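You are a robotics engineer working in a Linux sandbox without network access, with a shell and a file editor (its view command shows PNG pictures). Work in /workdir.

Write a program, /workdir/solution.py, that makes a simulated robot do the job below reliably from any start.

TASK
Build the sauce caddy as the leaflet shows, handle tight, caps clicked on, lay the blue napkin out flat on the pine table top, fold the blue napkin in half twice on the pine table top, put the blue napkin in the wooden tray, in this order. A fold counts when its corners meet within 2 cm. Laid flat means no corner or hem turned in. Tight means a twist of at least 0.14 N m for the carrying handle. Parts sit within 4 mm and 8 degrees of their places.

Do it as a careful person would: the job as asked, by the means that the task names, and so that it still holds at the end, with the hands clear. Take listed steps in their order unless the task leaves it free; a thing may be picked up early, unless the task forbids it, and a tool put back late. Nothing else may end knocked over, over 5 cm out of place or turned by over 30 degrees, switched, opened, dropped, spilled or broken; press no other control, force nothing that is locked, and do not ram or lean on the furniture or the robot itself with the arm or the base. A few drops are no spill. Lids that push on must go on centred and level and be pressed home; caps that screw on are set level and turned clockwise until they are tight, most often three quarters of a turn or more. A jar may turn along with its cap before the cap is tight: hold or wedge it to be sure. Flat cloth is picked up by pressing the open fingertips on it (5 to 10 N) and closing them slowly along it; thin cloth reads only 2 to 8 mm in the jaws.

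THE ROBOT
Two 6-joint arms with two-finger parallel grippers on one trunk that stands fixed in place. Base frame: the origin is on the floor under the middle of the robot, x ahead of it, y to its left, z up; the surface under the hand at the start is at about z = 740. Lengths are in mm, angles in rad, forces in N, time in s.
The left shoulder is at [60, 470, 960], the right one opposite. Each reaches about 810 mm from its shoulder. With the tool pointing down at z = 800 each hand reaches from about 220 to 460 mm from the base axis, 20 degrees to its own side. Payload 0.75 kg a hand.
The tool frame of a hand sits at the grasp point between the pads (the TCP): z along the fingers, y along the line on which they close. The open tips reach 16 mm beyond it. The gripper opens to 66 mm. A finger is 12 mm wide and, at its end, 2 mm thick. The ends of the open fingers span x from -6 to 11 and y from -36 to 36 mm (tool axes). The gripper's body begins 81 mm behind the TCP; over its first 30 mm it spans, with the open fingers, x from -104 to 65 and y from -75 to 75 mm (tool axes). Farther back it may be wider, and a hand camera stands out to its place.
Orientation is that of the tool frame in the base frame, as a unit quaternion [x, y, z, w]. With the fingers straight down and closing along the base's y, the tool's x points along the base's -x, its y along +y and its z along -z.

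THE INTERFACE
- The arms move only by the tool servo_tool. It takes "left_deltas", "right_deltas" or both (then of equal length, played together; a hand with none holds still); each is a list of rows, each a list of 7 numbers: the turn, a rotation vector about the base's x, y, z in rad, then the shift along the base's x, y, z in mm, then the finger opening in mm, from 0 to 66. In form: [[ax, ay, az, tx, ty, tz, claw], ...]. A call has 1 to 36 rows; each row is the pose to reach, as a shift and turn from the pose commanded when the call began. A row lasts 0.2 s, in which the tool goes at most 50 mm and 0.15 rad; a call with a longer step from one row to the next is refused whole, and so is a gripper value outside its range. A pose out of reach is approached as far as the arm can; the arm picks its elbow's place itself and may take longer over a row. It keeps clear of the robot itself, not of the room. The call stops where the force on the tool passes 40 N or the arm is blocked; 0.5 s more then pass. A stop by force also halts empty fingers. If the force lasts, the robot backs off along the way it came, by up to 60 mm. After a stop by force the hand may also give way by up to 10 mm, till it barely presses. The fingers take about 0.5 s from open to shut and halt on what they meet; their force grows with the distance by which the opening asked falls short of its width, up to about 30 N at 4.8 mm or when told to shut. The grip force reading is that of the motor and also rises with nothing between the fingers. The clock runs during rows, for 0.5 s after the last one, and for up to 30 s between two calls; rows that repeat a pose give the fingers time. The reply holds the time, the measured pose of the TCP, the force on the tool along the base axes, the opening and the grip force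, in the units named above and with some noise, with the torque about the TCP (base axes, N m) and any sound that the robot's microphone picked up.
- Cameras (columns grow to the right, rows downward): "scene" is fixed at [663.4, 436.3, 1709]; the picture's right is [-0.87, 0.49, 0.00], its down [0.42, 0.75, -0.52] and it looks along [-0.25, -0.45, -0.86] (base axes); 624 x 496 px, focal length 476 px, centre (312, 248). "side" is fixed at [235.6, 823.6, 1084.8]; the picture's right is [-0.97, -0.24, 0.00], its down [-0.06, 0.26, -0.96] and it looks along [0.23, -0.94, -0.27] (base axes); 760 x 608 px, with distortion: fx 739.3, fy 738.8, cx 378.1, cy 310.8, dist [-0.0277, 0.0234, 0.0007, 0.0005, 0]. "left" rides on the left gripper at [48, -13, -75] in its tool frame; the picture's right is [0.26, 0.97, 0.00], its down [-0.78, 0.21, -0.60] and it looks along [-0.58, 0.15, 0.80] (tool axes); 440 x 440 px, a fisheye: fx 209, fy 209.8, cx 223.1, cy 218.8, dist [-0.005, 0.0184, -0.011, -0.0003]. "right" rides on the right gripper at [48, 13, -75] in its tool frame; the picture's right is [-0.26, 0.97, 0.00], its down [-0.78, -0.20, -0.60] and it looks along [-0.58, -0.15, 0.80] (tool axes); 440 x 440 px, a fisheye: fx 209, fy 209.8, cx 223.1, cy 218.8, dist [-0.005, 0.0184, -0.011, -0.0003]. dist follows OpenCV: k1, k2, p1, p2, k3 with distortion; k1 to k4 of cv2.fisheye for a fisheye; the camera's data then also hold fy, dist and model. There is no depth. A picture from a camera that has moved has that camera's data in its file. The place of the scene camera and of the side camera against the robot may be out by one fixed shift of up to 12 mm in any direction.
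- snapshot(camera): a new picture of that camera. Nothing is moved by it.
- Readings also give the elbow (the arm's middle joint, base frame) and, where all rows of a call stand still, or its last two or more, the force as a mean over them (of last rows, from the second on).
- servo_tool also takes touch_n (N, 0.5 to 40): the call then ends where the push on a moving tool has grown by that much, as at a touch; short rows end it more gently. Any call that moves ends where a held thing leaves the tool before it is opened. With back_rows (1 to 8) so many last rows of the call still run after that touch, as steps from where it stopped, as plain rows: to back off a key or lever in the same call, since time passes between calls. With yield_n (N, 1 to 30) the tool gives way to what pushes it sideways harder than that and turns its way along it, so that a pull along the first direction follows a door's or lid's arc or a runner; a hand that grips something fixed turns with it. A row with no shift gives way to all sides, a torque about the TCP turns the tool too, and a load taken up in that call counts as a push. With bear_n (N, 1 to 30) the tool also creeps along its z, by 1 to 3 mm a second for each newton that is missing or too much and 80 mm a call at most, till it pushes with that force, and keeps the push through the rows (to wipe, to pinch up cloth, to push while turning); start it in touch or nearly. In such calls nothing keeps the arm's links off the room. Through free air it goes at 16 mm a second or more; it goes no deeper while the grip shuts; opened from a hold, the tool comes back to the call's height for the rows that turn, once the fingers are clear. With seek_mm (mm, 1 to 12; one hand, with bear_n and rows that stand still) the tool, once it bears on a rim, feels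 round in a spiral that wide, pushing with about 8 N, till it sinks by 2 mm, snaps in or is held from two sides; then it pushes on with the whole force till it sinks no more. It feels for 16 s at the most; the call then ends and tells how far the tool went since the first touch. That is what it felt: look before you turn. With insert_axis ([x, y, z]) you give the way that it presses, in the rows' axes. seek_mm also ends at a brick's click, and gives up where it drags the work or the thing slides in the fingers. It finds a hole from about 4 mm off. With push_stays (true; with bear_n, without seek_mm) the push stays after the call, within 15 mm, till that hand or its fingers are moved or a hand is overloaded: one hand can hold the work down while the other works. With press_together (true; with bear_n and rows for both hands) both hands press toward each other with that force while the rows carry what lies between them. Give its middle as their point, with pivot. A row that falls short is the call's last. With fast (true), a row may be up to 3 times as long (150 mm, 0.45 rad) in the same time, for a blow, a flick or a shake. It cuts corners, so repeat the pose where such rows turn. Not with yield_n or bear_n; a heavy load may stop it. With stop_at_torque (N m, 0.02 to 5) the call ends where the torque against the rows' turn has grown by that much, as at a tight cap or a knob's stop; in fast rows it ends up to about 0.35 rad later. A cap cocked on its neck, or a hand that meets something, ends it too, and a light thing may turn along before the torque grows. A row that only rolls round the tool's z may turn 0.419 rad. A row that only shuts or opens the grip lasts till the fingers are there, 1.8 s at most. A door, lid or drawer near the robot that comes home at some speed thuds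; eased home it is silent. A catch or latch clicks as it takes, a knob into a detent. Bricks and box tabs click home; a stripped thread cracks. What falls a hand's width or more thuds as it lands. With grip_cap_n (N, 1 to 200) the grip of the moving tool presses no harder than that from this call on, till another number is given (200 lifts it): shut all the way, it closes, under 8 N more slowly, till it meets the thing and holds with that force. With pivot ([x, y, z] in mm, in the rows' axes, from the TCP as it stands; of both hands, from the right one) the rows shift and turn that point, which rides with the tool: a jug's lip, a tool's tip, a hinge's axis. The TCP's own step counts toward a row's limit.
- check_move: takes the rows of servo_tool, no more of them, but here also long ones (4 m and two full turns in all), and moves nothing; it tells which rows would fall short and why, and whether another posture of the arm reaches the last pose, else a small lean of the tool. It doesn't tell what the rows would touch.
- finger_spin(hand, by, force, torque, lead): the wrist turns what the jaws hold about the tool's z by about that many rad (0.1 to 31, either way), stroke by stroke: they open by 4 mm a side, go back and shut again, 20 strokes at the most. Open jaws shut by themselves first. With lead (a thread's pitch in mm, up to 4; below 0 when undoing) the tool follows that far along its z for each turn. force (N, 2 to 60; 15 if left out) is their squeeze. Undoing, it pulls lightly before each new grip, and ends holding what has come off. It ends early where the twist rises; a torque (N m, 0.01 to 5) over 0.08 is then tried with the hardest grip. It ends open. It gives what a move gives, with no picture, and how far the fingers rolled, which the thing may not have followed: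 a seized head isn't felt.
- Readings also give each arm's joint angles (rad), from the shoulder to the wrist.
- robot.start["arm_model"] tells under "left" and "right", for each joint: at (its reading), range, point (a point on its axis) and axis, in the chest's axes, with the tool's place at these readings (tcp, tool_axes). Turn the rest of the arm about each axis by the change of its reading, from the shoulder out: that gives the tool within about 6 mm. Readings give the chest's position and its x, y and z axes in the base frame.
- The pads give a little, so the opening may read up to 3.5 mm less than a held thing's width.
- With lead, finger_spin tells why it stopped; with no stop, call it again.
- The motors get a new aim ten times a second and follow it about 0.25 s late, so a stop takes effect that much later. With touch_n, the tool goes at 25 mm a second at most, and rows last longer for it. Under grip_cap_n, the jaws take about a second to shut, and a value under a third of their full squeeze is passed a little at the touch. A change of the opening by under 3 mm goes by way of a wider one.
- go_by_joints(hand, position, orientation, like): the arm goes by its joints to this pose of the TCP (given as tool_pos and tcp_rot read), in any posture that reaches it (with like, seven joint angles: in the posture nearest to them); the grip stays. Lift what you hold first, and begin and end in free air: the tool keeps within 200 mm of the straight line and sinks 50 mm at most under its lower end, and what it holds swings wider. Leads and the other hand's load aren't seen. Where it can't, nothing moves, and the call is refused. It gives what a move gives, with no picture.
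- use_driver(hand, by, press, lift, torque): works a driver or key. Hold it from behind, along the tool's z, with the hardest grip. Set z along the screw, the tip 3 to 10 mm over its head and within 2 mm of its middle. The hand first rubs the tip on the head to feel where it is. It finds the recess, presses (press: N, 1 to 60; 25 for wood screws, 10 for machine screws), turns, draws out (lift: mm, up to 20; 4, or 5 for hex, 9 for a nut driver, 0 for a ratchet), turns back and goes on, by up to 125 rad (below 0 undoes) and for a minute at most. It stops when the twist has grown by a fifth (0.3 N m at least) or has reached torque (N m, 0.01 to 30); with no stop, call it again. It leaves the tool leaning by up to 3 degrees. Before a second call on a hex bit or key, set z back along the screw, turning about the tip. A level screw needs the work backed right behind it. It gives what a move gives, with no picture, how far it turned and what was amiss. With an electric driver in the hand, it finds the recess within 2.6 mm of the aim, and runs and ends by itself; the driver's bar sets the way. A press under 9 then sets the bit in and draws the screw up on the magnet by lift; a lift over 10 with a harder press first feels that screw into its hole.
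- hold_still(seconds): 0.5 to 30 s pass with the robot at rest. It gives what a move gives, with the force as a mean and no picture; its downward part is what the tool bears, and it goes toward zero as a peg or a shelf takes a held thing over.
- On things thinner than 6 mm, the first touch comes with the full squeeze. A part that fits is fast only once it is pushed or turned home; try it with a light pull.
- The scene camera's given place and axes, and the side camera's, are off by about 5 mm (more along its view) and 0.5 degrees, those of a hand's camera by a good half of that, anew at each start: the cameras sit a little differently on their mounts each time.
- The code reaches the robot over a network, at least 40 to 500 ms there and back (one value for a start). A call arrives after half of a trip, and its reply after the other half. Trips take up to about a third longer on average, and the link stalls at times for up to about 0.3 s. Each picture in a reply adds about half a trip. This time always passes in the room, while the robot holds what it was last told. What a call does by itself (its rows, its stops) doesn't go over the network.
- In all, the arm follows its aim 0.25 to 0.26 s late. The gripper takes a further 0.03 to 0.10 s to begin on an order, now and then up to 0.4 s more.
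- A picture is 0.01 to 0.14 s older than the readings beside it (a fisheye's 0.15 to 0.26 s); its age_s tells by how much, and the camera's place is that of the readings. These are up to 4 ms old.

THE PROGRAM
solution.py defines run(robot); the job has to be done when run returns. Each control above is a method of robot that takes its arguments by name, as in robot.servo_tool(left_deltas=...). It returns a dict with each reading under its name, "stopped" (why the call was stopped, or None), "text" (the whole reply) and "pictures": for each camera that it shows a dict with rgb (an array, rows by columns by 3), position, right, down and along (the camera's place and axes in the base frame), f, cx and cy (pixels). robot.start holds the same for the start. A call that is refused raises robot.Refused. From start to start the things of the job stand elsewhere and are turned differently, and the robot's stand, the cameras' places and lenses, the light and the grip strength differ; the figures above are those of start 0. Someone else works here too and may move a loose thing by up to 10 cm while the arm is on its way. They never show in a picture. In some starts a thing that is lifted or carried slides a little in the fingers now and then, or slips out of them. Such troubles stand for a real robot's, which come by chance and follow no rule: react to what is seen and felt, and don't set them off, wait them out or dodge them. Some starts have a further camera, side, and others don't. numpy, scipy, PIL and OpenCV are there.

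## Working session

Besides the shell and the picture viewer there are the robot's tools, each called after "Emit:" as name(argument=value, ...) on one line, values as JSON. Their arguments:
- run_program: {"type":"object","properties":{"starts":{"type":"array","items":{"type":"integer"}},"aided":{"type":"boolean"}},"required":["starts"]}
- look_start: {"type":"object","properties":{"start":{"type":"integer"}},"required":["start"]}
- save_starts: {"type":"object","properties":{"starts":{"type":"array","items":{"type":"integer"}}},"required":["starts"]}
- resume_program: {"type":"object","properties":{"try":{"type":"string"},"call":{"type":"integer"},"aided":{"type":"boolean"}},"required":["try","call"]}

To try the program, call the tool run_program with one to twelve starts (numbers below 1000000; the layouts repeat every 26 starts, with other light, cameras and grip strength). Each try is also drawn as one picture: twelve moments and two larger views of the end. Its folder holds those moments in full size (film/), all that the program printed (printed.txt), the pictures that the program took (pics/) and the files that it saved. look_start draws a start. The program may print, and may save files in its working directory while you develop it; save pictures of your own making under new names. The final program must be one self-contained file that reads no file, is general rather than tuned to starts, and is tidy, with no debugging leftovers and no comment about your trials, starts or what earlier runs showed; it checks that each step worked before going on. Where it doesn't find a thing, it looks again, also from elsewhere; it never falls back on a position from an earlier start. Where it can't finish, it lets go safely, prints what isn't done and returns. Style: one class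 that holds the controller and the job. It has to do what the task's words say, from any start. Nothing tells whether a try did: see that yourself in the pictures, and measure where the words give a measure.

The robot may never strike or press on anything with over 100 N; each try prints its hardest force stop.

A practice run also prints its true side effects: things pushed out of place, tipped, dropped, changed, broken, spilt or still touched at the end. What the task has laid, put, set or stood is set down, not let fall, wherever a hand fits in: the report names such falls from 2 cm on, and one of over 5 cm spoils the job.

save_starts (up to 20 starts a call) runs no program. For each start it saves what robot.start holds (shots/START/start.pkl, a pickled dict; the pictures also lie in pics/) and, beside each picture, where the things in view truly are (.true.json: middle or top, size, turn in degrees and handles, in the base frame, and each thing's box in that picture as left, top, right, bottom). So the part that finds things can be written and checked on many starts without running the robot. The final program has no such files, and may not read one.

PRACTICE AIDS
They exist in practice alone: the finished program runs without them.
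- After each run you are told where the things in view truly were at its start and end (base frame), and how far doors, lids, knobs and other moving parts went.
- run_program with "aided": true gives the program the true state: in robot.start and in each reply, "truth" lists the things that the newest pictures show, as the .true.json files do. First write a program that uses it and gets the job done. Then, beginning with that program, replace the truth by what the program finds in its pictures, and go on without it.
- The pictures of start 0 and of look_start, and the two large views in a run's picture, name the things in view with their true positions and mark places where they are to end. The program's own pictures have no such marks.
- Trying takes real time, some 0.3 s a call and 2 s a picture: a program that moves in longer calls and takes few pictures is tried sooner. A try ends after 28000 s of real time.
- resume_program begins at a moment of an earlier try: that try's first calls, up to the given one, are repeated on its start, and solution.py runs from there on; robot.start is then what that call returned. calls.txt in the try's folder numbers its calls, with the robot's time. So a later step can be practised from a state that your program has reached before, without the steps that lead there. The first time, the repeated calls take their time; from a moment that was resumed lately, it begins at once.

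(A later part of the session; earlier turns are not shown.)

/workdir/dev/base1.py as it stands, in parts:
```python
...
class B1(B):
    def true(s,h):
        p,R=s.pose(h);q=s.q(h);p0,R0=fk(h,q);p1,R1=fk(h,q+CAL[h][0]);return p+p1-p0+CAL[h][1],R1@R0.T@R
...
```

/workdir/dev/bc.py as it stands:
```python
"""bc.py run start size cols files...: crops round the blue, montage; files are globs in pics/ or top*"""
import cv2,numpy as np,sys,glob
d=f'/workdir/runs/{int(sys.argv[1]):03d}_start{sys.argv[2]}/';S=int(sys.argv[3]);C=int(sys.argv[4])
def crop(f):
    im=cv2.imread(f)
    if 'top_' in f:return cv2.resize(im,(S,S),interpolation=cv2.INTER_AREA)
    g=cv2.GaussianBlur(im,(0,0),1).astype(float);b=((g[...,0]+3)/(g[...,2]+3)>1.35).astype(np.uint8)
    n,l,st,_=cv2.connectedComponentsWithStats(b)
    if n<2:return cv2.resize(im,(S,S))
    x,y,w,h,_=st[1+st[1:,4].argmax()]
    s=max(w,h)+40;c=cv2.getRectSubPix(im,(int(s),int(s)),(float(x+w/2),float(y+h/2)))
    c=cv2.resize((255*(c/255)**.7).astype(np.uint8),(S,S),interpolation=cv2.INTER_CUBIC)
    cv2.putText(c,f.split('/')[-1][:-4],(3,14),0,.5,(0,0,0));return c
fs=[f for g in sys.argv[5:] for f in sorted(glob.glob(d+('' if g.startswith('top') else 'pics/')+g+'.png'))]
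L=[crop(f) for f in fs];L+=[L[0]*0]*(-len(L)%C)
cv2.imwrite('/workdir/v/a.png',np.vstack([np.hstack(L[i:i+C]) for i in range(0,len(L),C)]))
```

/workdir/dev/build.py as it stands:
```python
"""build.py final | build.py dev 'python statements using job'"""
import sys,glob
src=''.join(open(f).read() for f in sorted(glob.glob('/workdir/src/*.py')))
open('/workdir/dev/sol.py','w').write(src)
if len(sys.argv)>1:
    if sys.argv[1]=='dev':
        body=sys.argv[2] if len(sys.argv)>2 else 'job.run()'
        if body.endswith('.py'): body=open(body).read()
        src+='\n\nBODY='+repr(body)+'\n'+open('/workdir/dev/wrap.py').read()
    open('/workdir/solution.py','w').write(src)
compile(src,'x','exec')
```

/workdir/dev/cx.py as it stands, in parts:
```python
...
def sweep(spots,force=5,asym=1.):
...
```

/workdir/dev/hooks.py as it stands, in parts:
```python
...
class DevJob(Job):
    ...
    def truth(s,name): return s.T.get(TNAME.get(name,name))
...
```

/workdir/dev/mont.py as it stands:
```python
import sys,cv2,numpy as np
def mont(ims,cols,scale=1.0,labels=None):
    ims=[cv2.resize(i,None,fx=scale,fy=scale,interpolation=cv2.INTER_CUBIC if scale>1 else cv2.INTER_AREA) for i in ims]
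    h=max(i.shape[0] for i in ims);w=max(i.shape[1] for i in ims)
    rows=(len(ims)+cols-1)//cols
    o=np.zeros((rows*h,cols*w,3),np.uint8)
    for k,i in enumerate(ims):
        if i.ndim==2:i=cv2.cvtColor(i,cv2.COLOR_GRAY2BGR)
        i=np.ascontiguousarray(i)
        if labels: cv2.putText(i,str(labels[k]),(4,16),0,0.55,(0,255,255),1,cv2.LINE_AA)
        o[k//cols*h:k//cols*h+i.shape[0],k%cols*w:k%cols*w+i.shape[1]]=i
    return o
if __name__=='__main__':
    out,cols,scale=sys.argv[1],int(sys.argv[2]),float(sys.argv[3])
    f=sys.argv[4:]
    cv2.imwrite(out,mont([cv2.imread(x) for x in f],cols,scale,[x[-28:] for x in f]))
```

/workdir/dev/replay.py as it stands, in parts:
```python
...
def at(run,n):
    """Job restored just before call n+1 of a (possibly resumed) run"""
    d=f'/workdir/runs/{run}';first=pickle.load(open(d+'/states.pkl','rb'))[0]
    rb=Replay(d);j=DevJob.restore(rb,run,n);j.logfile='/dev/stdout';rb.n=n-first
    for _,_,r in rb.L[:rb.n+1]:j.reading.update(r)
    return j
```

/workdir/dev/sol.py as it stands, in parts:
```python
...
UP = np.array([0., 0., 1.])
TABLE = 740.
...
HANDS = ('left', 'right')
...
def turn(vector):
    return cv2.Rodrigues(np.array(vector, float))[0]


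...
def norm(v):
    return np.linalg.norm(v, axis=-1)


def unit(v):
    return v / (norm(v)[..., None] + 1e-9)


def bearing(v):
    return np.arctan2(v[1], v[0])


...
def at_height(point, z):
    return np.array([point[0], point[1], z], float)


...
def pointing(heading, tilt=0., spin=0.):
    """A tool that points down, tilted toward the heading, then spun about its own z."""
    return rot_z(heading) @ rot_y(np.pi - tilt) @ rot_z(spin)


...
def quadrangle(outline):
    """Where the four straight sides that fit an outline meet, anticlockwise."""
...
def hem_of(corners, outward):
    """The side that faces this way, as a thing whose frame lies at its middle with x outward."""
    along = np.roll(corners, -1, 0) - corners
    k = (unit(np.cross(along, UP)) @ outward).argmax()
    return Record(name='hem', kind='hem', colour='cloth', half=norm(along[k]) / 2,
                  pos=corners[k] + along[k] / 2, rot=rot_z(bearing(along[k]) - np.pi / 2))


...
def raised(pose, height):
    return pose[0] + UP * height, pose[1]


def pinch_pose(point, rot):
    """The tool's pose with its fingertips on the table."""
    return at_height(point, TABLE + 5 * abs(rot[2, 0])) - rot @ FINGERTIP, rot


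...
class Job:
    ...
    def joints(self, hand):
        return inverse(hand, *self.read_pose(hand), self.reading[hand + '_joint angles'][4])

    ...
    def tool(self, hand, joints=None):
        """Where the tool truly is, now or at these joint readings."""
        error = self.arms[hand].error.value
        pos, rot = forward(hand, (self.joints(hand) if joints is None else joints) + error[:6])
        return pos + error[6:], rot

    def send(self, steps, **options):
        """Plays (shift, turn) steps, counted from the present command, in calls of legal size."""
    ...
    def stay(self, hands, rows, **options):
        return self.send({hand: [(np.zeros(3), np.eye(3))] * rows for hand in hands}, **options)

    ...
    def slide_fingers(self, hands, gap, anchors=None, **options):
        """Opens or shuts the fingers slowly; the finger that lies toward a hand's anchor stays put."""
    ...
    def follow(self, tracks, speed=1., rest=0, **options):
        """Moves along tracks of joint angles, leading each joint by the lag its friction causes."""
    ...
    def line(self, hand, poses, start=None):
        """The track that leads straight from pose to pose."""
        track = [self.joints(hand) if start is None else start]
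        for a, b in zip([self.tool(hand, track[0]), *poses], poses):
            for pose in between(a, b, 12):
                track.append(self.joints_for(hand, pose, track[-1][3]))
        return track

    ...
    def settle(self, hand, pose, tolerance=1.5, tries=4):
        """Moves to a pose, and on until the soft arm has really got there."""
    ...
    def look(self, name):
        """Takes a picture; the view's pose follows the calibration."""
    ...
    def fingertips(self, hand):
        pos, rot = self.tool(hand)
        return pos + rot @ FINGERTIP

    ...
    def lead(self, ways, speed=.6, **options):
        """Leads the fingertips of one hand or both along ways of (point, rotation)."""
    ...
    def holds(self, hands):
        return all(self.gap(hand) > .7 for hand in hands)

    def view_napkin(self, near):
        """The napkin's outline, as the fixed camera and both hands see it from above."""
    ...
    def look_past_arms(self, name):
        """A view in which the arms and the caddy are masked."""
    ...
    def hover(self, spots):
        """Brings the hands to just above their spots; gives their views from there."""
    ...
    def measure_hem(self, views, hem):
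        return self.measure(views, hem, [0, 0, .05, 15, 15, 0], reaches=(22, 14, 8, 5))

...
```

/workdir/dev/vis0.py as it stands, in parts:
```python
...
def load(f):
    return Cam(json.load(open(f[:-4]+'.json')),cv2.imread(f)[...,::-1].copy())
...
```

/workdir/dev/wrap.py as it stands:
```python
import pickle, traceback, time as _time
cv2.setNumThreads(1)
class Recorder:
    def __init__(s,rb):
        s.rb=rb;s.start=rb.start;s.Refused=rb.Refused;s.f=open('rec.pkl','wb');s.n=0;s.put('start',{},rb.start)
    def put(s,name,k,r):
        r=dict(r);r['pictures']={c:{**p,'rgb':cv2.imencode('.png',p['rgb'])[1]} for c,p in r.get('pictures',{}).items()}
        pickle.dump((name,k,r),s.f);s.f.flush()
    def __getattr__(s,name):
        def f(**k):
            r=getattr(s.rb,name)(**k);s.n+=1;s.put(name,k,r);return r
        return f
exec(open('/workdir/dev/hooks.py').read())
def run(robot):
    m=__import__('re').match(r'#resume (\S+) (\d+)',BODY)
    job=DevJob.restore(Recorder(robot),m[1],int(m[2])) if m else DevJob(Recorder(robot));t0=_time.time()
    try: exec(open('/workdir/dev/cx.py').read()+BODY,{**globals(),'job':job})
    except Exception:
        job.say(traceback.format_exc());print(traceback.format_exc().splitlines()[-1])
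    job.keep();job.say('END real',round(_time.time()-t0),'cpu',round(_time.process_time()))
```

View /workdir/v/a.png

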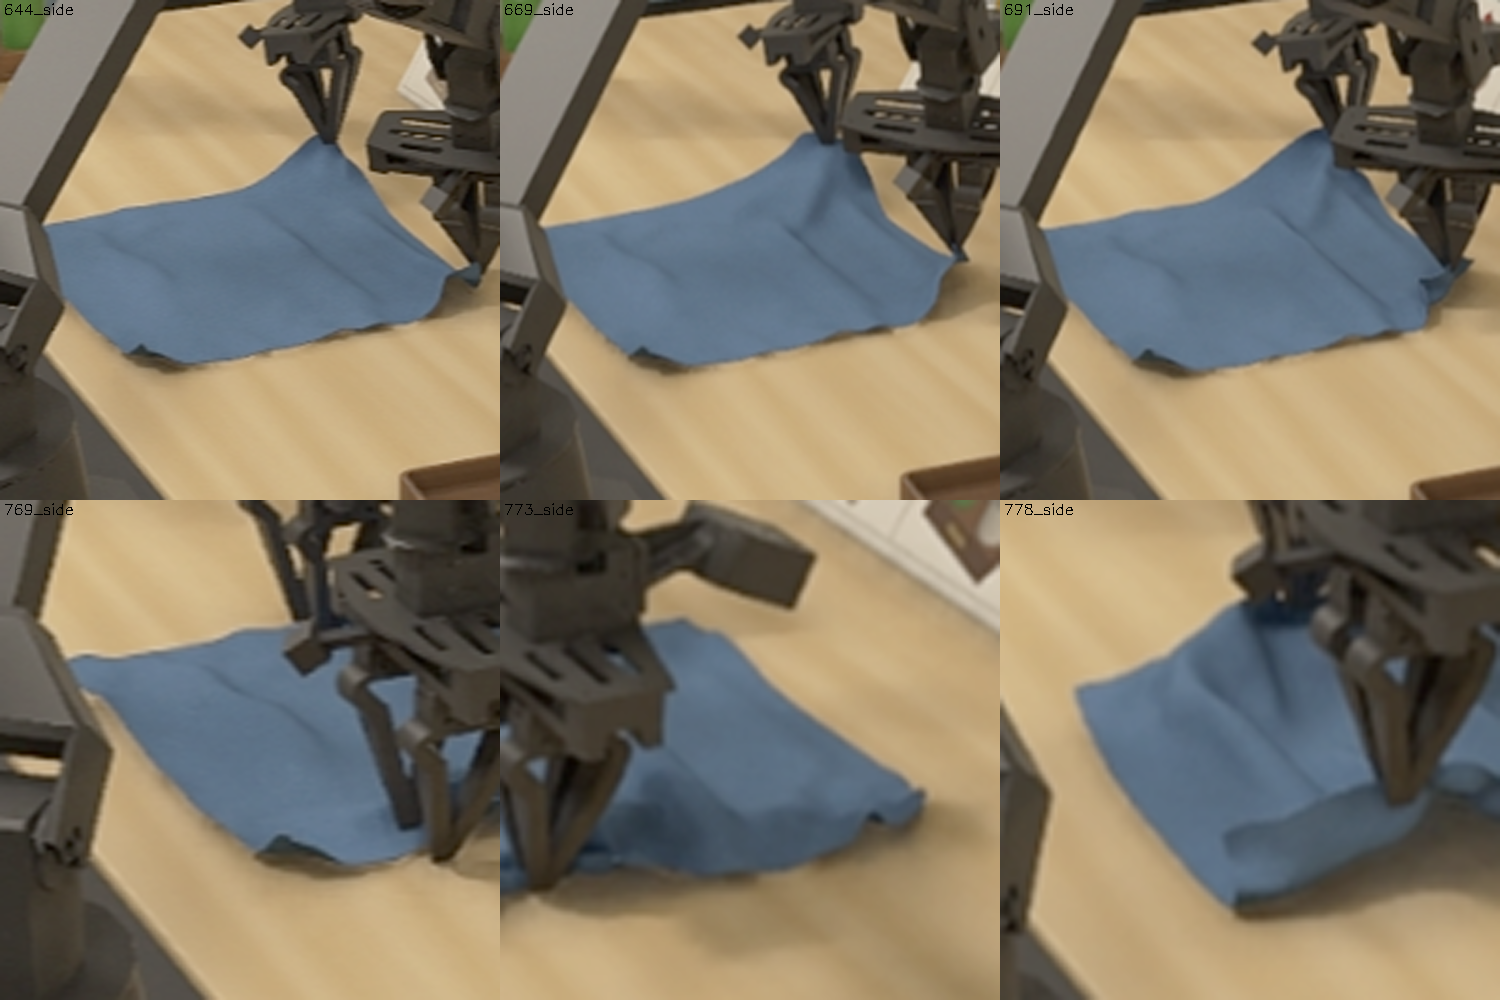

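```bash
cd /workdir/dev; cat >> cx.py <<'E'
def foldh(Q,u,offs,lip=27,lean=.35,lift=12,gap=30.,dip=0.,peak=100,over=0.,stroke=0,force=5):
    u=np.array(u,float);moving,target=hem_of(Q,-u),hem_of(Q,u);H=list(offs);w=lip+10.
    def S():return {h:Record(pos=moving.pos+moving.rot@(w/2-lip,o,0),along=moving.rot[:,1],inward=-moving.rot[:,0],width=w,strict=9) for h,o in offs.items()}
    spots=S();job.measure_hem(job.hover(spots),moving)
    for h,s in S().items():spots[h].pos=s.pos;spots[h].rot=turn(moving.rot[:,1]*dip)@spots[h].rot;job.say(h,spots[h].rot[:,2],job.joints(h))
    assert sweep(spots,force)
    st={h:at_height(job.fingertips(h),TABLE) for h in H};R0={h:job.tool(h)[1] for h in H}
    def end(h):return at_height(target.pos+target.rot@(over-lip,-offs[h],0),TABLE)
    def R(h,l):return turn(np.cross(UP,u)*l)@R0[h]
    def W(*s):return {h:[(st[h]+(end(h)-st[h])*t+UP*z,R(h,l*lean)) for t,z,l in s] for h in H}
    job.lead(W((.2,.5*peak,0),(.4,.88*peak,0),(.55,peak,.2),(.7,.9*peak,.6)),.4,rest=2);job.hang('peak')
    job.measure_hem([job.look_past_arms(n) for n in ('scene',*H)],target)
    job.lead(W((.87,58,.9),(.98,28,1)),.4,rest=1);job.hang('near')
    for _ in range(2):job.lead(W((1,lift,1)),.3,rest=1)
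    job.hang('down')
    job.slide_fingers(H,gap,{h:u for h in H});job.hang('open')
    for h in H:job.look(h)
    job.lead({h:[(job.fingertips(h)+u*20+UP*15,R(h,lean)),(job.fingertips(h)+u*20+UP*90,R(h,lean/2))] for h in H},.3);job.hang('off')
def VQ(c):
    Q=quadrangle(job.view_napkin(np.array([*c,TABLE])));job.say(Q[:,:2].round().tolist());job.look('side');return Q
E
cat > t.py <<'E'
#resume 030_start23 536
Q=VQ((405.,0))
foldh(Q,(-1,0,0),dict(left=95,right=-95))
Q=VQ((355.,0))
E
python3 build.py dev t.py
```

```text
(no output)
```

Emit:
resume_program(try="030_start23", call=536, aided=true)

```text
start 23: the program ran to its end; ended at 1219 s after 41 calls; force stops 0; side effects: none; picture: runs/037_start23/film.png
truly, at the start (base frame, mm): sauce caddy middle [380.0, 206.0, 760.0], turned 80.0 degrees; red squeeze bottle middle [603.0, 260.0, 787.0], turned 83.0 degrees; yellow squeeze bottle middle [603.0, 471.0, 787.0], turned 20.0 degrees; green squeeze bottle middle [639.0, 47.0, 787.0], turned 168.0 degrees; salt shaker middle [583.0, -181.0, 778.0], turned 166.0 degrees; carrying handle middle [558.0, -63.0, 811.0], turned -144.0 degrees; red nozzle cap middle [514.0, 250.0, 756.0], turned -19.0 degrees; yellow nozzle cap middle [522.0, 185.0, 756.0], turned -25.0 degrees; green nozzle cap middle [573.0, 374.0, 756.0], turned 77.0 degrees; blue napkin middle [449.0, 5.0, 765.0], its own corners [[428.0, 31.0, 743.0], [430.0, -77.0, 743.0], [414.0, -26.0, 785.0], [458.0, 117.0, 741.0]], 20% lying open; pine table top top [590.0, 0.0, 740.0], turned 90.0 degrees; tray top [450.0, -473.0, 745.0], turned 173.0 degrees
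truly, at the end (base frame, mm): sauce caddy middle [398.0, 600.0, 760.0], turned 81.0 degrees; red squeeze bottle middle [357.0, 571.0, 795.0], turned 133.0 degrees; yellow squeeze bottle middle [367.0, 641.0, 795.0], turned -34.0 degrees; green squeeze bottle middle [427.0, 560.0, 795.0], turned -74.0 degrees; salt shaker middle [438.0, 631.0, 786.0], turned 70.0 degrees; carrying handle middle [398.0, 600.0, 839.0], turned -108.0 degrees; red nozzle cap middle [357.0, 571.0, 848.0], turned -24.0 degrees; yellow nozzle cap middle [367.0, 641.0, 848.0], turned -31.0 degrees; green nozzle cap middle [427.0, 560.0, 848.0], turned -148.0 degrees; blue napkin middle [335.0, 9.0, 745.0], its own corners [[282.0, -138.0, 748.0], [336.0, -119.0, 763.0], [272.0, 145.0, 742.0], [264.0, 152.0, 741.0]], 44% lying open; pine table top top [590.0, 0.0, 740.0], turned 90.0 degrees; tray top [450.0, -473.0, 745.0], turned 173.0 degrees; wooden tray middle [450.0, -473.0, 751.0], turned 173.0 degrees
```

```bash
cd /workdir; dev/cl 37 23; python3 dev/bc.py 37 23 300 5 '6[1-9]*side' 'top_057*'
```

```text
540 t1170 NAP view [[284,-135,758],[561,-130,747],[553,154,749],[264,152,744]] 0.93 758.0
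540 t1170 area 281 [(558,-129,82,1),(546,147,95,3),(267,148,85,1),(282,-131,108,5)]
540 t1170 [[552,-131],[542,152],[269,152],[275,-141]]
545 t1177 measure hem [549.9 9.7 742] d [2.8 -0.6 0] share 0.35 
545 t1177 left [0.01 -0.3 -0.96] [0.56 0.91 1 0.31 1.03 -1.07]
545 t1177 right [-0.02 0.48 -0.88] [0.53 0.99 0.91 0.51 1.07 -1.33]
549 t1184 HANG pressed [[284,-135,758],[564,-127,748],[554,152,749],[264,152,744]] tips [541 102 743] [546 -82 745] span 183.3 g 37.3 37.2
553 t1188 HANG shut [[286,-134,758],[553,-105,763],[558,141,747],[265,152,744]] tips [528 102 743] [533 -83 745] span 184.9 g 1.7 1.9
558 t1195 HANG peak [[286,-135,758],[370,-115,863],[340,151,835],[265,152,744]] tips [365 101 838] [371 -85 841] span 186.2 g 1.7 1.9
561 t1195 measure hem [270.4 3.4 742] d [-1.7 -2.2 0] share 0.67 
562 t1200 < {} ["right hand out of reach,approached as far as the arm can: row 8 (row 8: the arm can't take that pose from this posture; short by 6.0 mm and 0.0 rad)"]
563 t1200 HANG near [[286,-135,758],[305,-118,799],[264,137,758],[264,152,744]] tips [298 98 772] [308 -89 776] span 187.3 g 1.7 1.9
564 t1204 < {} ['right hand out of reach,approached as far as the arm can: row 16 (row 16: joint 6 at its end (1 is at the shoulder); short by 3.0 mm and 0.105 rad)']
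565 t1206 < {} ['right hand out of reach,approached as far as the arm can: row 6 (row 6: joint 6 at its end (1 is at the shoulder); short by 3.0 mm and 0.035 rad)']
566 t1206 HANG down [[281,-140,741],[295,-116,775],[257,136,741],[263,152,744]] tips [292 99 752] [301 -89 755] span 188.6 g 1.7 1.9
568 t1210 HANG open [[281,-139,742],[329,-117,768],[290,146,750],[265,150,745]] tips [310 106 749] [320 -100 751] span 206.0 g 30.5 30.3
572 t1214 HANG off [[282,-138,748],[336,-119,763],[272,145,742],[264,152,741]] tips [289 107 839] [304 -97 845] span 204.4 g 30.6 30.3
576 t1217 NAP view [[282,-138,748],[336,-119,763],[272,145,742],[264,152,741]] 0.44 767.0
576 t1217 area 190 [(392,-138,96,1),(393,154,90,1),(265,149,82,2),(283,-137,96,3)]
576 t1217 [[403,-138],[396,153],[268,149],[277,-138]]
577 t1217 END real 102 cpu 2
```

View /workdir/v/a.png

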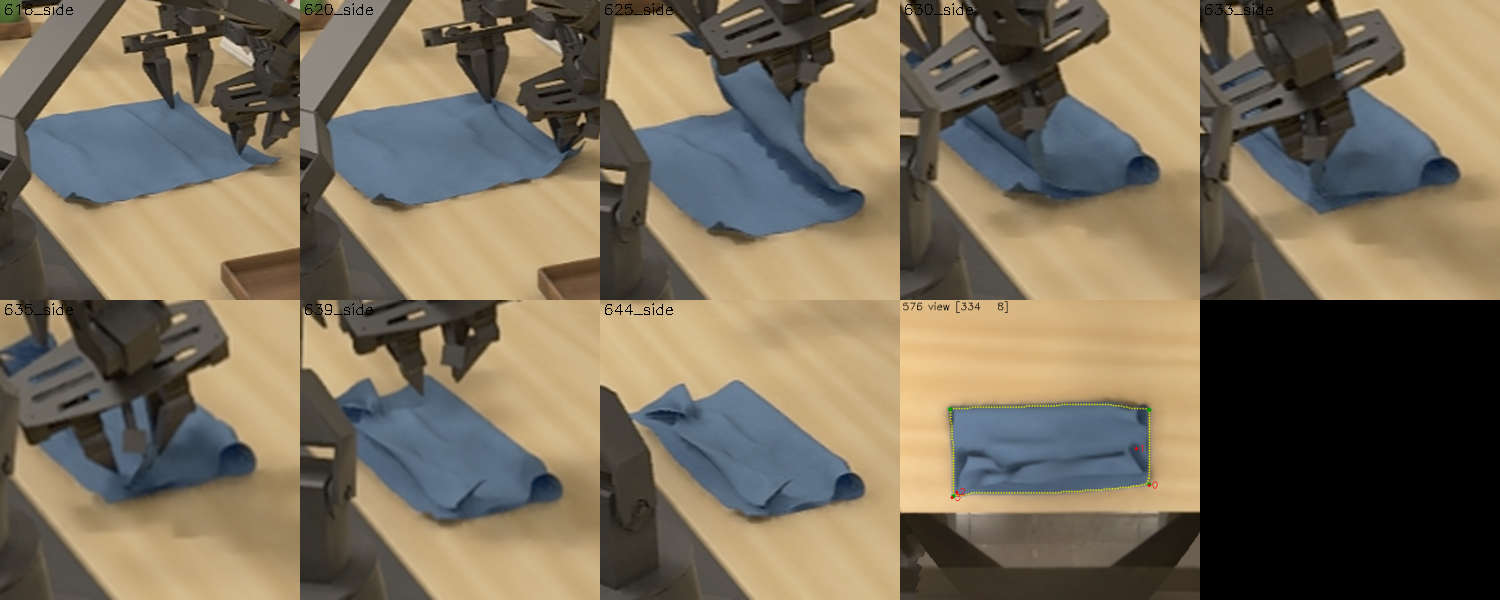

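```bash
cd /workdir/dev; cat >> cx.py <<'E'
def foldr(Q,u,offs,end,w=50.,force=8,lean=.3,lift=10,top=140,shift=0.):
    u=np.array(u,float);a,b=hem_of(Q,-u),hem_of(Q,u);H=list(offs);c=(a.pos+b.pos)/2;d=unit(b.pos-a.pos);al=np.cross(d,UP)
    spots={h:Record(pos=c+al*o+d*shift,along=al,inward=d,width=w,strict=9) for h,o in offs.items()}
    vs=job.hover(spots)
    for h,s in spots.items():job.say(h,s.pos,s.rot[:,2],job.joints(h))
    assert sweep(spots,force,0.)
    job.hang('held')
    st={h:at_height(job.fingertips(h),TABLE) for h in H};R0={h:pointing(bearing(job.tool(h)[1][:,1])-np.pi/2) for h in H}
    e=np.array([*end,TABLE])-at_height(c,TABLE)
    def R(h,l):return turn(np.cross(UP,u)*l)@R0[h]
    def W(*s):return {h:[(st[h]+e+u*t+UP*z,R(h,l*lean)) for t,z,l in s] for h in H}
    job.lead({h:[(st[h]+UP*(top+10),R0[h])] for h in H},.4,rest=2);job.hang('up')
    job.lead(W((-200,top+10,0)),.4,rest=3);job.hang('back')
    job.lead(W((-150,top-25,0),(-90,top-65,.5)),.4,rest=1);job.hang('half')
    job.lead(W((-15,25,1),(0,lift,1)),.4,rest=1);job.hang('down')
    job.slide_fingers(H,40.);job.hang('open')
    job.lead({h:[(job.fingertips(h)+UP*90,R(h,lean/2))] for h in H},.3)
E
cat > t.py <<'E'
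#resume 030_start23 536
Q=VQ((405.,0))
foldr(Q,(-1,0,0),dict(left=125,right=-125),(320,0))
Q=VQ((375.,0))
foldr(Q,(0,-1,0),dict(right=0),(370,-100))
Q=VQ((375.,-40))
E
python3 build.py dev t.py
```

```text
(no output)
```

Emit:
resume_program(try="030_start23", call=536, aided=true)

```text
start 23: the program ran to its end; ended at 1239 s after 50 calls; force stops 0; side effects: none; picture: runs/038_start23/film.png
truly, at the start (base frame, mm): sauce caddy middle [380.0, 206.0, 760.0], turned 80.0 degrees; red squeeze bottle middle [603.0, 260.0, 787.0], turned 83.0 degrees; yellow squeeze bottle middle [603.0, 471.0, 787.0], turned 20.0 degrees; green squeeze bottle middle [639.0, 47.0, 787.0], turned 168.0 degrees; salt shaker middle [583.0, -181.0, 778.0], turned 166.0 degrees; carrying handle middle [558.0, -63.0, 811.0], turned -144.0 degrees; red nozzle cap middle [514.0, 250.0, 756.0], turned -19.0 degrees; yellow nozzle cap middle [522.0, 185.0, 756.0], turned -25.0 degrees; green nozzle cap middle [573.0, 374.0, 756.0], turned 77.0 degrees; blue napkin middle [449.0, 5.0, 765.0], its own corners [[428.0, 31.0, 743.0], [430.0, -77.0, 743.0], [414.0, -26.0, 785.0], [458.0, 117.0, 741.0]], 20% lying open; pine table top top [590.0, 0.0, 740.0], turned 90.0 degrees; tray top [450.0, -473.0, 745.0], turned 173.0 degrees
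truly, at the end (base frame, mm): sauce caddy middle [398.0, 600.0, 760.0], turned 81.0 degrees; red squeeze bottle middle [357.0, 571.0, 795.0], turned 133.0 degrees; yellow squeeze bottle middle [367.0, 641.0, 795.0], turned -34.0 degrees; green squeeze bottle middle [427.0, 560.0, 795.0], turned -74.0 degrees; salt shaker middle [438.0, 631.0, 786.0], turned 70.0 degrees; carrying handle middle [398.0, 600.0, 839.0], turned -108.0 degrees; red nozzle cap middle [357.0, 571.0, 848.0], turned -24.0 degrees; yellow nozzle cap middle [367.0, 641.0, 848.0], turned -31.0 degrees; green nozzle cap middle [427.0, 560.0, 848.0], turned -148.0 degrees; blue napkin middle [371.0, 30.0, 744.0], its own corners [[428.0, -117.0, 741.0], [459.0, -101.0, 748.0], [442.0, 180.0, 747.0], [428.0, 164.0, 746.0]], 50% lying open; pine table top top [590.0, 0.0, 740.0], turned 90.0 degrees; tray top [450.0, -473.0, 745.0], turned 173.0 degrees; leaflet middle [800.0, 112.0, 873.0], turned -93.0 degrees
AssertionError
```

```bash
cd /workdir; dev/cl 38 23; python3 dev/bc.py 38 23 300 5 '6[1-9]*side' 'top_05[5-9]*' 'top_06*'
```

```text
540 t1170 NAP view [[284,-135,758],[561,-130,747],[553,154,749],[264,152,744]] 0.93 758.0
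540 t1170 area 281 [(558,-129,82,1),(546,147,95,3),(267,148,85,1),(282,-131,108,5)]
540 t1170 [[552,-131],[542,152],[269,152],[275,-141]]
545 t1177 left [407.53 132.92 742] [0 -0 -1] [0.77 0.64 1.5 0.04 0.97 -0.76]
545 t1177 right [411.76 -117.05 742] [-0.01 0.3 -0.96] [0.69 0.61 1.6 0.34 0.79 -1.16]
549 t1183 HANG pressed [[284,-135,758],[562,-130,747],[553,153,750],[265,152,744]] tips [408 133 741] [413 -114 744] span 246.8 g 50.3 50.1
552 t1188 < {'bear_n': 8} STOP ['row 12 (left hand): the held thing left the tool']
554 t1191 HANG shut [[306,-139,755],[545,-127,750],[537,158,748],[300,152,742]] tips [411 128 741] [418 -109 744] span 236.8 g 1.8 1.7
558 t1193 HANG held [[307,-137,757],[545,-126,750],[535,161,746],[298,152,744]] tips [407 132 751] [416 -111 755] span 243.3 g 1.8 1.7
560 t1198 HANG up [[407,-137,786],[464,-115,762],[418,160,764],[391,149,782]] tips [412 126 891] [421 -108 886] span 234.1 g 1.8 1.7
562 t1201 HANG back [[506,-144,791],[575,-123,768],[527,150,759],[497,140,775]] tips [515 121 886] [525 -116 891] span 237.7 g 1.8 1.7
564 t1205 HANG half [[450,-130,741],[514,-129,741],[490,156,743],[467,127,741]] tips [407 124 819] [416 -120 817] span 244.1 g 1.8 1.7
566 t1208 HANG down [[425,-146,741],[457,-131,749],[442,152,746],[428,136,746]] tips [318 125 755] [327 -121 755] span 246.4 g 1.8 1.7
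568 t1212 HANG open [[427,-143,741],[458,-128,748],[442,156,747],[427,139,746]] tips [317 128 752] [327 -124 752] span 252.2 g 39.5 39.3
573 t1218 NAP view [[427,-143,741],[458,-128,748],[441,156,747],[427,139,746]] 0.49 767.0
573 t1218 area 200 [(423,-141,159,14),(453,-120,118,4),(436,149,90,1),(298,138,106,2),(311,-140,95,5)]
573 t1218 [[455,-139],[431,150],[298,150],[312,-146]]
577 t1226 right [374.08 4.01 742] [0.15 0.01 -0.99] [1.02 0.89 1.04 -0.13 1.15 0.96]
581 t1231 HANG pressed [[427,-142,741],[458,-128,748],[441,156,747],[427,139,745]] tips [376 226 984] [377 10 743] span 323.2 g 65.5 49.9
584 t1237 HANG shut [[429,-116,741],[460,-101,748],[442,182,747],[428,165,745]] tips [376 226 984] [380 12 743] span 322.6 g 65.5 0.2
586 t1239 Traceback (most recent call last):
 File "solution.py",line 1740,in run
 try: exec(open('/workdir/dev/cx.py').read()+BODY,{**globals(),'job':job})
 ~~~~^^^^^^^^^^^^^^^^^^^^^^^^^^^^^^^^^^^^^^^^^^^^^^^^^^^^^^^^^^^^^^^^
 File "<string>",line 129,in <module>
 File "<string>",line 113,in foldr
AssertionError

586 t1239 END real 130 cpu 2
```

View /workdir/v/a.png

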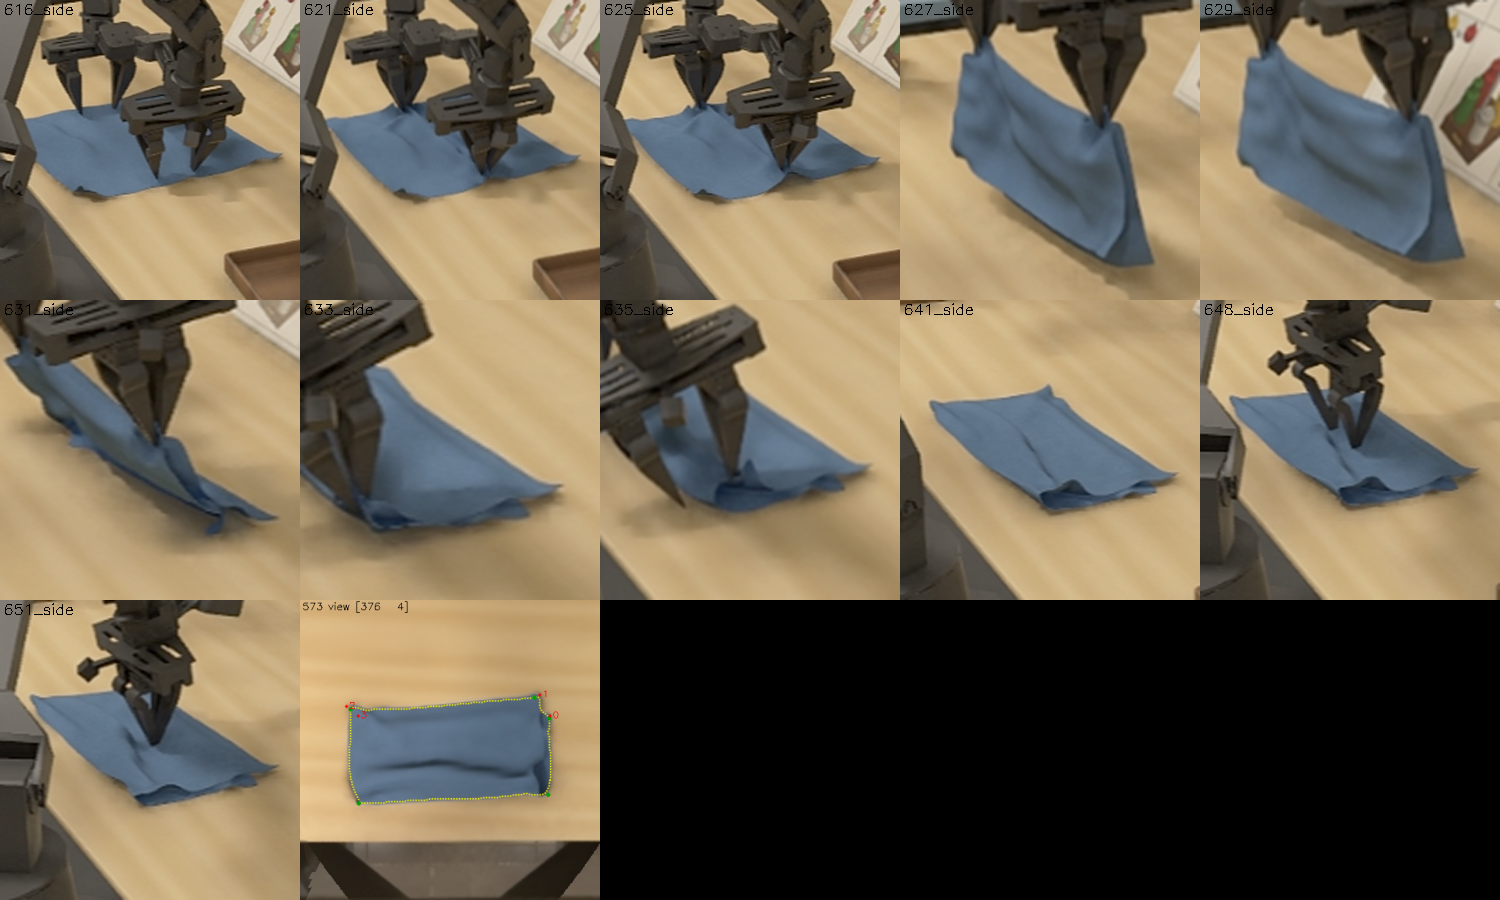

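```bash
cd /workdir/dev; cat replay.py; cat > q.py <<'E'
import sys
from replay import *
run=sys.argv[1]
for n in map(int,sys.argv[2:]):
    j=at(run,n)
    if isinstance(j,tuple):j=j[0]
    print(n,*[(h,j.fingertips(h).round(1),'y-axis',j.tool(h)[1][:2,1].round(2),'roll %.2f'%np.degrees(j.tool(h)[1][2,1]),j.reading[h+'_ft_force'],j.reading[h+'_moment']) for h in HANDS],sep='\n   ')
E
python3 q.py 038_start23 547 548 552 579 580 583 | sed 's/array//g'
```

```text
import pickle,sys,os,glob,time
os.environ.setdefault('OMP_NUM_THREADS','1');os.environ.setdefault('OPENBLAS_NUM_THREADS','1')
from sol import *
import sol
from mont import mont
cv2.setNumThreads(1)
exec(open('/workdir/dev/hooks.py').read())
def records(run):
    f=open(f'{run}/rec.pkl','rb');L=[]
    while True:
        try:L.append(pickle.load(f))
        except Exception:return L
def dec(r): return {**r,'pictures':{c:{**p,'rgb':cv2.imdecode(p['rgb'],1)} for c,p in r['pictures'].items()}}
class End(BaseException):pass
class Replay:
    class Refused(Exception):pass
    def __init__(s,run,stop=None): s.L=records(run);s.start=dec(s.L[0][2]);s.n=0;s.stop=stop
    def __getattr__(s,name):
        def f(**k):
            s.n+=1
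            if s.n>=len(s.L) or s.L[s.n][0]!=name or (s.stop and s.n>s.stop): raise End(s.n,name)
            return dec(s.L[s.n][2])
        return f
def rundir(s,n=None): return sorted(glob.glob(f'/workdir/runs/{"%03d"%n if n else "*"}_start{s}'))[-1]
def mk(run,stop=None,log='/dev/null'):
    j=DevJob(Replay(run,stop));j.logfile=log;return j
COL=dict(red=(0,0,255),green=(0,255,0),yellow=(0,255,255),blue=(255,0,0),brown=(0,70,140),white=(255,255,255),dark=(120,0,120),pine=(90,110,110))
def paint(v): return np.clip(sum(v.maps[k][...,None]/255*np.array(c) for k,c in COL.items()),0,255).astype(np.uint8)
def dots(im,uv,sc,col,r=7):
    for u in np.reshape(uv,(-1,2)):
        if np.abs(u).max()<2000:cv2.circle(im,tuple((((u+.5)*sc-.5)*8).astype(int).tolist()),r,col,-1,cv2.LINE_AA,3)
def show(v,things=(),sc=1,sight=(),mask=True):
    im=cv2.resize(v.smooth[...,::-1],None,fx=sc,fy=sc,interpolation=cv2.INTER_CUBIC)
    if mask:cv2.drawContours(im,cv2.findContours(cv2.resize(v.free,None,fx=sc,fy=sc,interpolation=0),cv2.RETR_LIST,1)[0],-1,(160,0,160),1)
    for t in things:
        if t.pos is None:continue
        P=template('leaflet')[0] if t.kind=='leaflet' else np.vstack([e[0] for e in outlines(t,(v.pos-t.pos)@t.rot)])
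        dots(im,project(v,P@t.rot.T+t.pos),sc,(255,255,0))
    for s in sight:
        if s.view is v:dots(im,s.pixels,sc,(0,0,255))
    return im
def at(run,n):
    """Job restored just before call n+1 of a (possibly resumed) run"""
    d=f'/workdir/runs/{run}';first=pickle.load(open(d+'/states.pkl','rb'))[0]
    rb=Replay(d);j=DevJob.restore(rb,run,n);j.logfile='/dev/stdout';rb.n=n-first
    for _,_,r in rb.L[:rb.n+1]:j.reading.update(r)
    return j
547
   ('left', ([407.3, 133.9, 748.3]), 'y-axis', ([1.  , 0.01]), 'roll 0.41', [1.1, -0.7, 1.6], [0.04, 0.09, 0.02])
   ('right', ([ 412. , -115.8,  751.3]), 'y-axis', ([-1.  , -0.02]), 'roll -0.14', [0.0, 0.4, 0.9], [-0.07, 0.07, 0.03])
548
   ('left', ([408.3, 132.6, 741.2]), 'y-axis', ([1., 0.]), 'roll 0.71', [-0.2, 0.3, 9.7], [0.09, 0.26, -0.01])
   ('right', ([ 413.5, -114.2,  743.9]), 'y-axis', ([-1.  , -0.01]), 'roll -0.48', [-2.7, -2.5, 10.5], [-0.01, 0.09, -0.02])
552
   ('left', ([407.4, 131.4, 741.5]), 'y-axis', ([1., 0.]), 'roll 0.62', [-0.5, 1.5, 2.8], [-0.03, -0.06, -0.03])
   ('right', ([ 414.8, -112.7,  744. ]), 'y-axis', ([-1.  , -0.01]), 'roll -0.44', [-0.7, 0.4, 3.7], [0.02, 0.02, -0.02])
579
   ('left', ([376.3, 225.7, 983.5]), 'y-axis', ([0.98, 0.18]), 'roll -0.91', [0.9, -1.2, 0.2], [0.02, 0.0, 0.04])
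   ('right', ([374.1,   4.7, 749.2]), 'y-axis', ([-0.07,  1.  ]), 'roll 0.11', [-1.3, -2.6, -1.1], [0.09, -0.09, 0.05])
580
   ('left', ([376.2, 225.8, 983.6]), 'y-axis', ([0.98, 0.18]), 'roll -0.91', [1.8, -0.9, -0.4], [0.04, 0.0, -0.03])
   ('right', ([376.9,   9.7, 743.3]), 'y-axis', ([-0.07,  1.  ]), 'roll 1.22', [-3.1, -4.8, 9.7], [-0.34, 0.11, -0.04])
583
   ('left', ([376.1, 226. , 983.9]), 'y-axis', ([0.98, 0.18]), 'roll -0.80', [1.2, -0.5, 0.0], [0.04, -0.02, 0.01])
   ('right', ([379.8,  11.7, 742.7]), 'y-axis', ([-0.07,  1.  ]), 'roll 1.57', [0.1, -0.3, 10.4], [-0.1, 0.12, 0.0])
```

```bash
cd /workdir; python3 - <<'E'
import cv2,numpy as np,glob
def crop(f,S=740):
    im=cv2.imread(f)
    g=cv2.GaussianBlur(im,(0,0),1).astype(float);b=((g[...,0]+3)/(g[...,2]+3)>1.35).astype(np.uint8)
    n,l,st,_=cv2.connectedComponentsWithStats(b);k=1+st[1:,4].argmax()
    x,y,w,h,_=st[k];s=max(w,h)+10
    v=cv2.GaussianBlur(im,(0,0),.6)[...,0].astype(float);lo,hi=np.percentile(v[l==k],[1,99.5]);v=np.clip((v-lo)/(hi-lo),0,1)*255
    c=cv2.getRectSubPix(v.astype(np.uint8),(int(s),int(s)),(float(x+w/2),float(y+h/2)))
    return cv2.resize(c,(S,S),interpolation=cv2.INTER_CUBIC)
cv2.imwrite('v/a.png',np.hstack([crop('runs/037_start23/pics/625_side.png'),crop('runs/038_start23/pics/627_side.png')]))
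E
python3 - <<'E'
import json,glob,numpy as np
for s in range(0,26):
    f=sorted(glob.glob(f'/workdir/shots/{s}/**/*scene*.true.json',recursive=True))
    T=json.load(open(f[0]));T=T if isinstance(T,list) else T.get('things',T)
    for t in T:
        if 'napkin' in t['name']:
            print(s,t if s==0 else (np.array(t['own_corners']).astype(int).tolist(),t.get('lies_open'),t.get('size')))
E
```

```text
0 {'name': 'blue napkin', 'centre': [478.0, -108.0, 759.0], 'corners': [[419.0, -28.0, 751.0], [418.0, -180.0, 744.0], [534.0, -147.0, 753.0], [523.0, -6.0, 748.0]], 'top_z': 801.0, 'own_corners': [[446.0, -89.0, 741.0], [471.0, -203.0, 743.0], [496.0, -9.0, 759.0], [458.0, -22.0, 740.0]], 'lies_open': 0.22, 'box': [235, 220, 302, 294]}
1 ([[438, -135, 741], [445, -256, 741], [529, -243, 742], [494, -64, 743]], 0.27, None)
2 ([[391, -5, 741], [390, -109, 742], [446, -30, 777], [385, 53, 741]], 0.2, None)
3 ([[439, -113, 741], [407, -227, 743], [497, -74, 770], [514, -61, 741]], 0.21, None)
4 ([[415, -29, 741], [399, -149, 740], [437, -146, 741], [475, 57, 741]], 0.31, None)
5 ([[427, -1, 748], [432, -114, 742], [406, -41, 791], [463, 78, 741]], 0.2, None)
6 ([[459, 68, 741], [435, -57, 743], [431, 90, 774], [502, 148, 741]], 0.23, None)
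7 ([[441, -81, 741], [450, -189, 742], [422, -67, 763], [438, -17, 741]], 0.19, None)
8 ([[450, -18, 741], [419, -131, 742], [411, -1, 741], [507, 41, 740]], 0.19, None)
9 ([[441, -105, 741], [472, -211, 742], [426, -122, 771], [462, -30, 741]], 0.2, None)
10 ([[344, -55, 741], [366, -160, 743], [315, -66, 754], [367, 33, 741]], 0.21, None)
11 ([[476, -136, 746], [478, -247, 743], [489, -150, 796], [500, -72, 741]], 0.21, None)
12 ([[439, -83, 745], [450, -179, 742], [446, -17, 769], [460, -2, 741]], 0.19, None)
13 ([[436, -11, 747], [447, -109, 741], [426, 11, 788], [436, 69, 741]], 0.18, None)
14 ([[450, -38, 752], [460, -127, 742], [442, 30, 770], [485, 47, 740]], 0.19, None)
15 ([[452, 130, 741], [447, 17, 743], [451, 89, 787], [524, 218, 741]], 0.22, None)
16 ([[444, -110, 749], [445, -211, 743], [453, -119, 787], [476, -27, 741]], 0.2, None)
17 ([[432, 18, 741], [469, -99, 743], [468, -44, 780], [473, 97, 741]], 0.2, None)
18 ([[389, -133, 745], [400, -229, 742], [396, -67, 769], [410, -52, 741]], 0.19, None)
19 ([[476, 72, 741], [425, -60, 743], [431, 63, 766], [548, 130, 741]], 0.23, None)
20 ([[385, 62, 741], [402, -56, 750], [362, 97, 783], [408, 145, 741]], 0.15, None)
21 ([[436, 13, 741], [462, -84, 743], [498, 87, 762], [475, 89, 741]], 0.21, None)
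22 ([[447, 80, 742], [466, -34, 741], [482, 132, 777], [459, 147, 744]], 0.19, None)
23 ([[428, 31, 743], [430, -77, 743], [414, -26, 785], [458, 117, 741]], 0.2, None)
24 ([[389, 0, 741], [385, -121, 742], [540, 6, 741], [391, 57, 741]], 0.25, None)
25 ([[427, -45, 743], [421, -161, 743], [435, -83, 786], [474, 26, 741]], 0.2, None)
```

View /workdir/v/a.png

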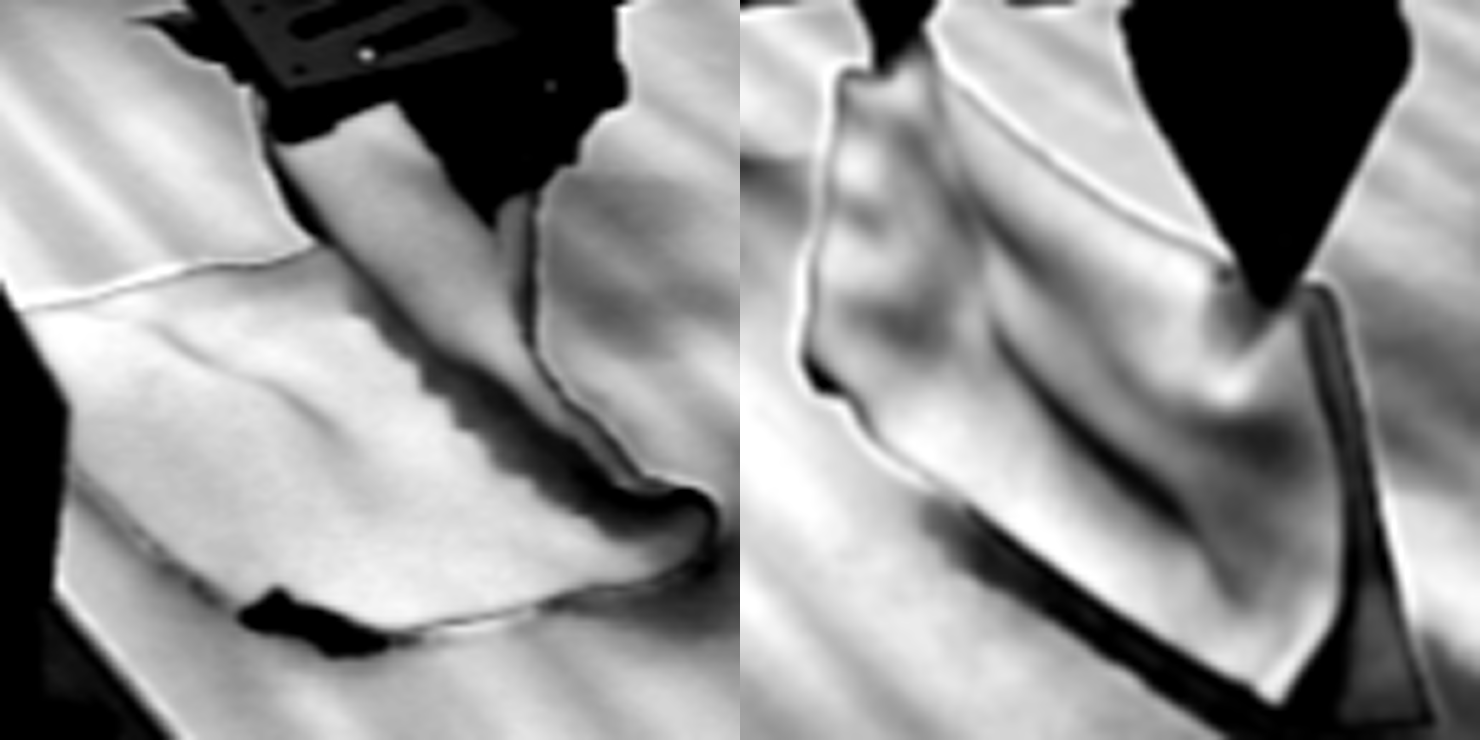

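```bash
cd /workdir/dev; cat >> cx.py <<'E'
def bal(tag,H):
    job.say(tag,*[(h[0],'roll %.2f'%np.degrees(job.tool(h)[1][2,1]),'M %.2f'%(job.tool(h)[1][:,0]@job.reading[h+'_moment']),'F',job.reading[h+'_ft_force'],job.fingertips(h).round(1).tolist()) for h in H])
def sweep(spots,force=5,asym=1.):
    for h,s in spots.items():job.settle(h,raised(pinch_pose(s.pos,s.rot),7),2.)
    k=dict(bear_n=force,insert_axis=[0,0,-1])
    job.stay(spots,6,**k);bal('p',spots)
    for _ in range(2):
        st={}
        for h in spots:
            y=job.tool(h)[1][:,1];st[h]=[(np.zeros(3),turn(np.cross(UP,y)*y[2]*1.2))]*3
        job.send(st,**k);bal('l',spots)
    job.hang('pressed')
    job.slide_fingers(spots,0.,{h:s.inward*asym for h,s in spots.items()},**k);bal('s',spots);job.hang('shut')
    job.follow({h:job.line(h,[raised(job.tool(h),15)]) for h in spots},.3,rest=1)
    for h in spots:job.look(h)
    return job.holds(spots)
def ridgetest(Q,u,offs,w=50.,force=8,shift=0):
    u=np.array(u,float);a,b=hem_of(Q,-u),hem_of(Q,u);H=list(offs);c=(a.pos+b.pos)/2;d=unit(b.pos-a.pos);al=unit(a.rot[:,1]-b.rot[:,1])
    spots={h:Record(pos=c+al*o+d*shift,along=al,inward=d,width=w,strict=9) for h,o in offs.items()}
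    job.hover(spots);sweep(spots,force,0.)
    job.lead({h:[(job.fingertips(h)+UP*40,job.tool(h)[1])] for h in H},rest=1);job.hang('up')
    C=np.array(job.truth('blue napkin')['own_corners'])
    job.say('LEN',*[(h,norm(C-job.fingertips(h)).round()) for h in H])
    job.lead({h:[(at_height(job.fingertips(h),TABLE+5),job.tool(h)[1])] for h in H},rest=1)
    job.slide_fingers(H,66.);job.hang('open')
    job.lead({h:[(job.fingertips(h)+UP*60,job.tool(h)[1])] for h in H})
E
cat > t.py <<'E'
#resume 030_start23 536
Q=VQ((405.,0))
ridgetest(Q,(-1,0,0),dict(left=127,right=-127),w=56.,shift=-4)
Q=VQ((405.,0))
ridgetest(Q,(-1,0,0),dict(left=127,right=-127),w=44.,shift=-4)
Q=VQ((405.,0))
E
python3 build.py dev t.py
```

```text
(no output)
```

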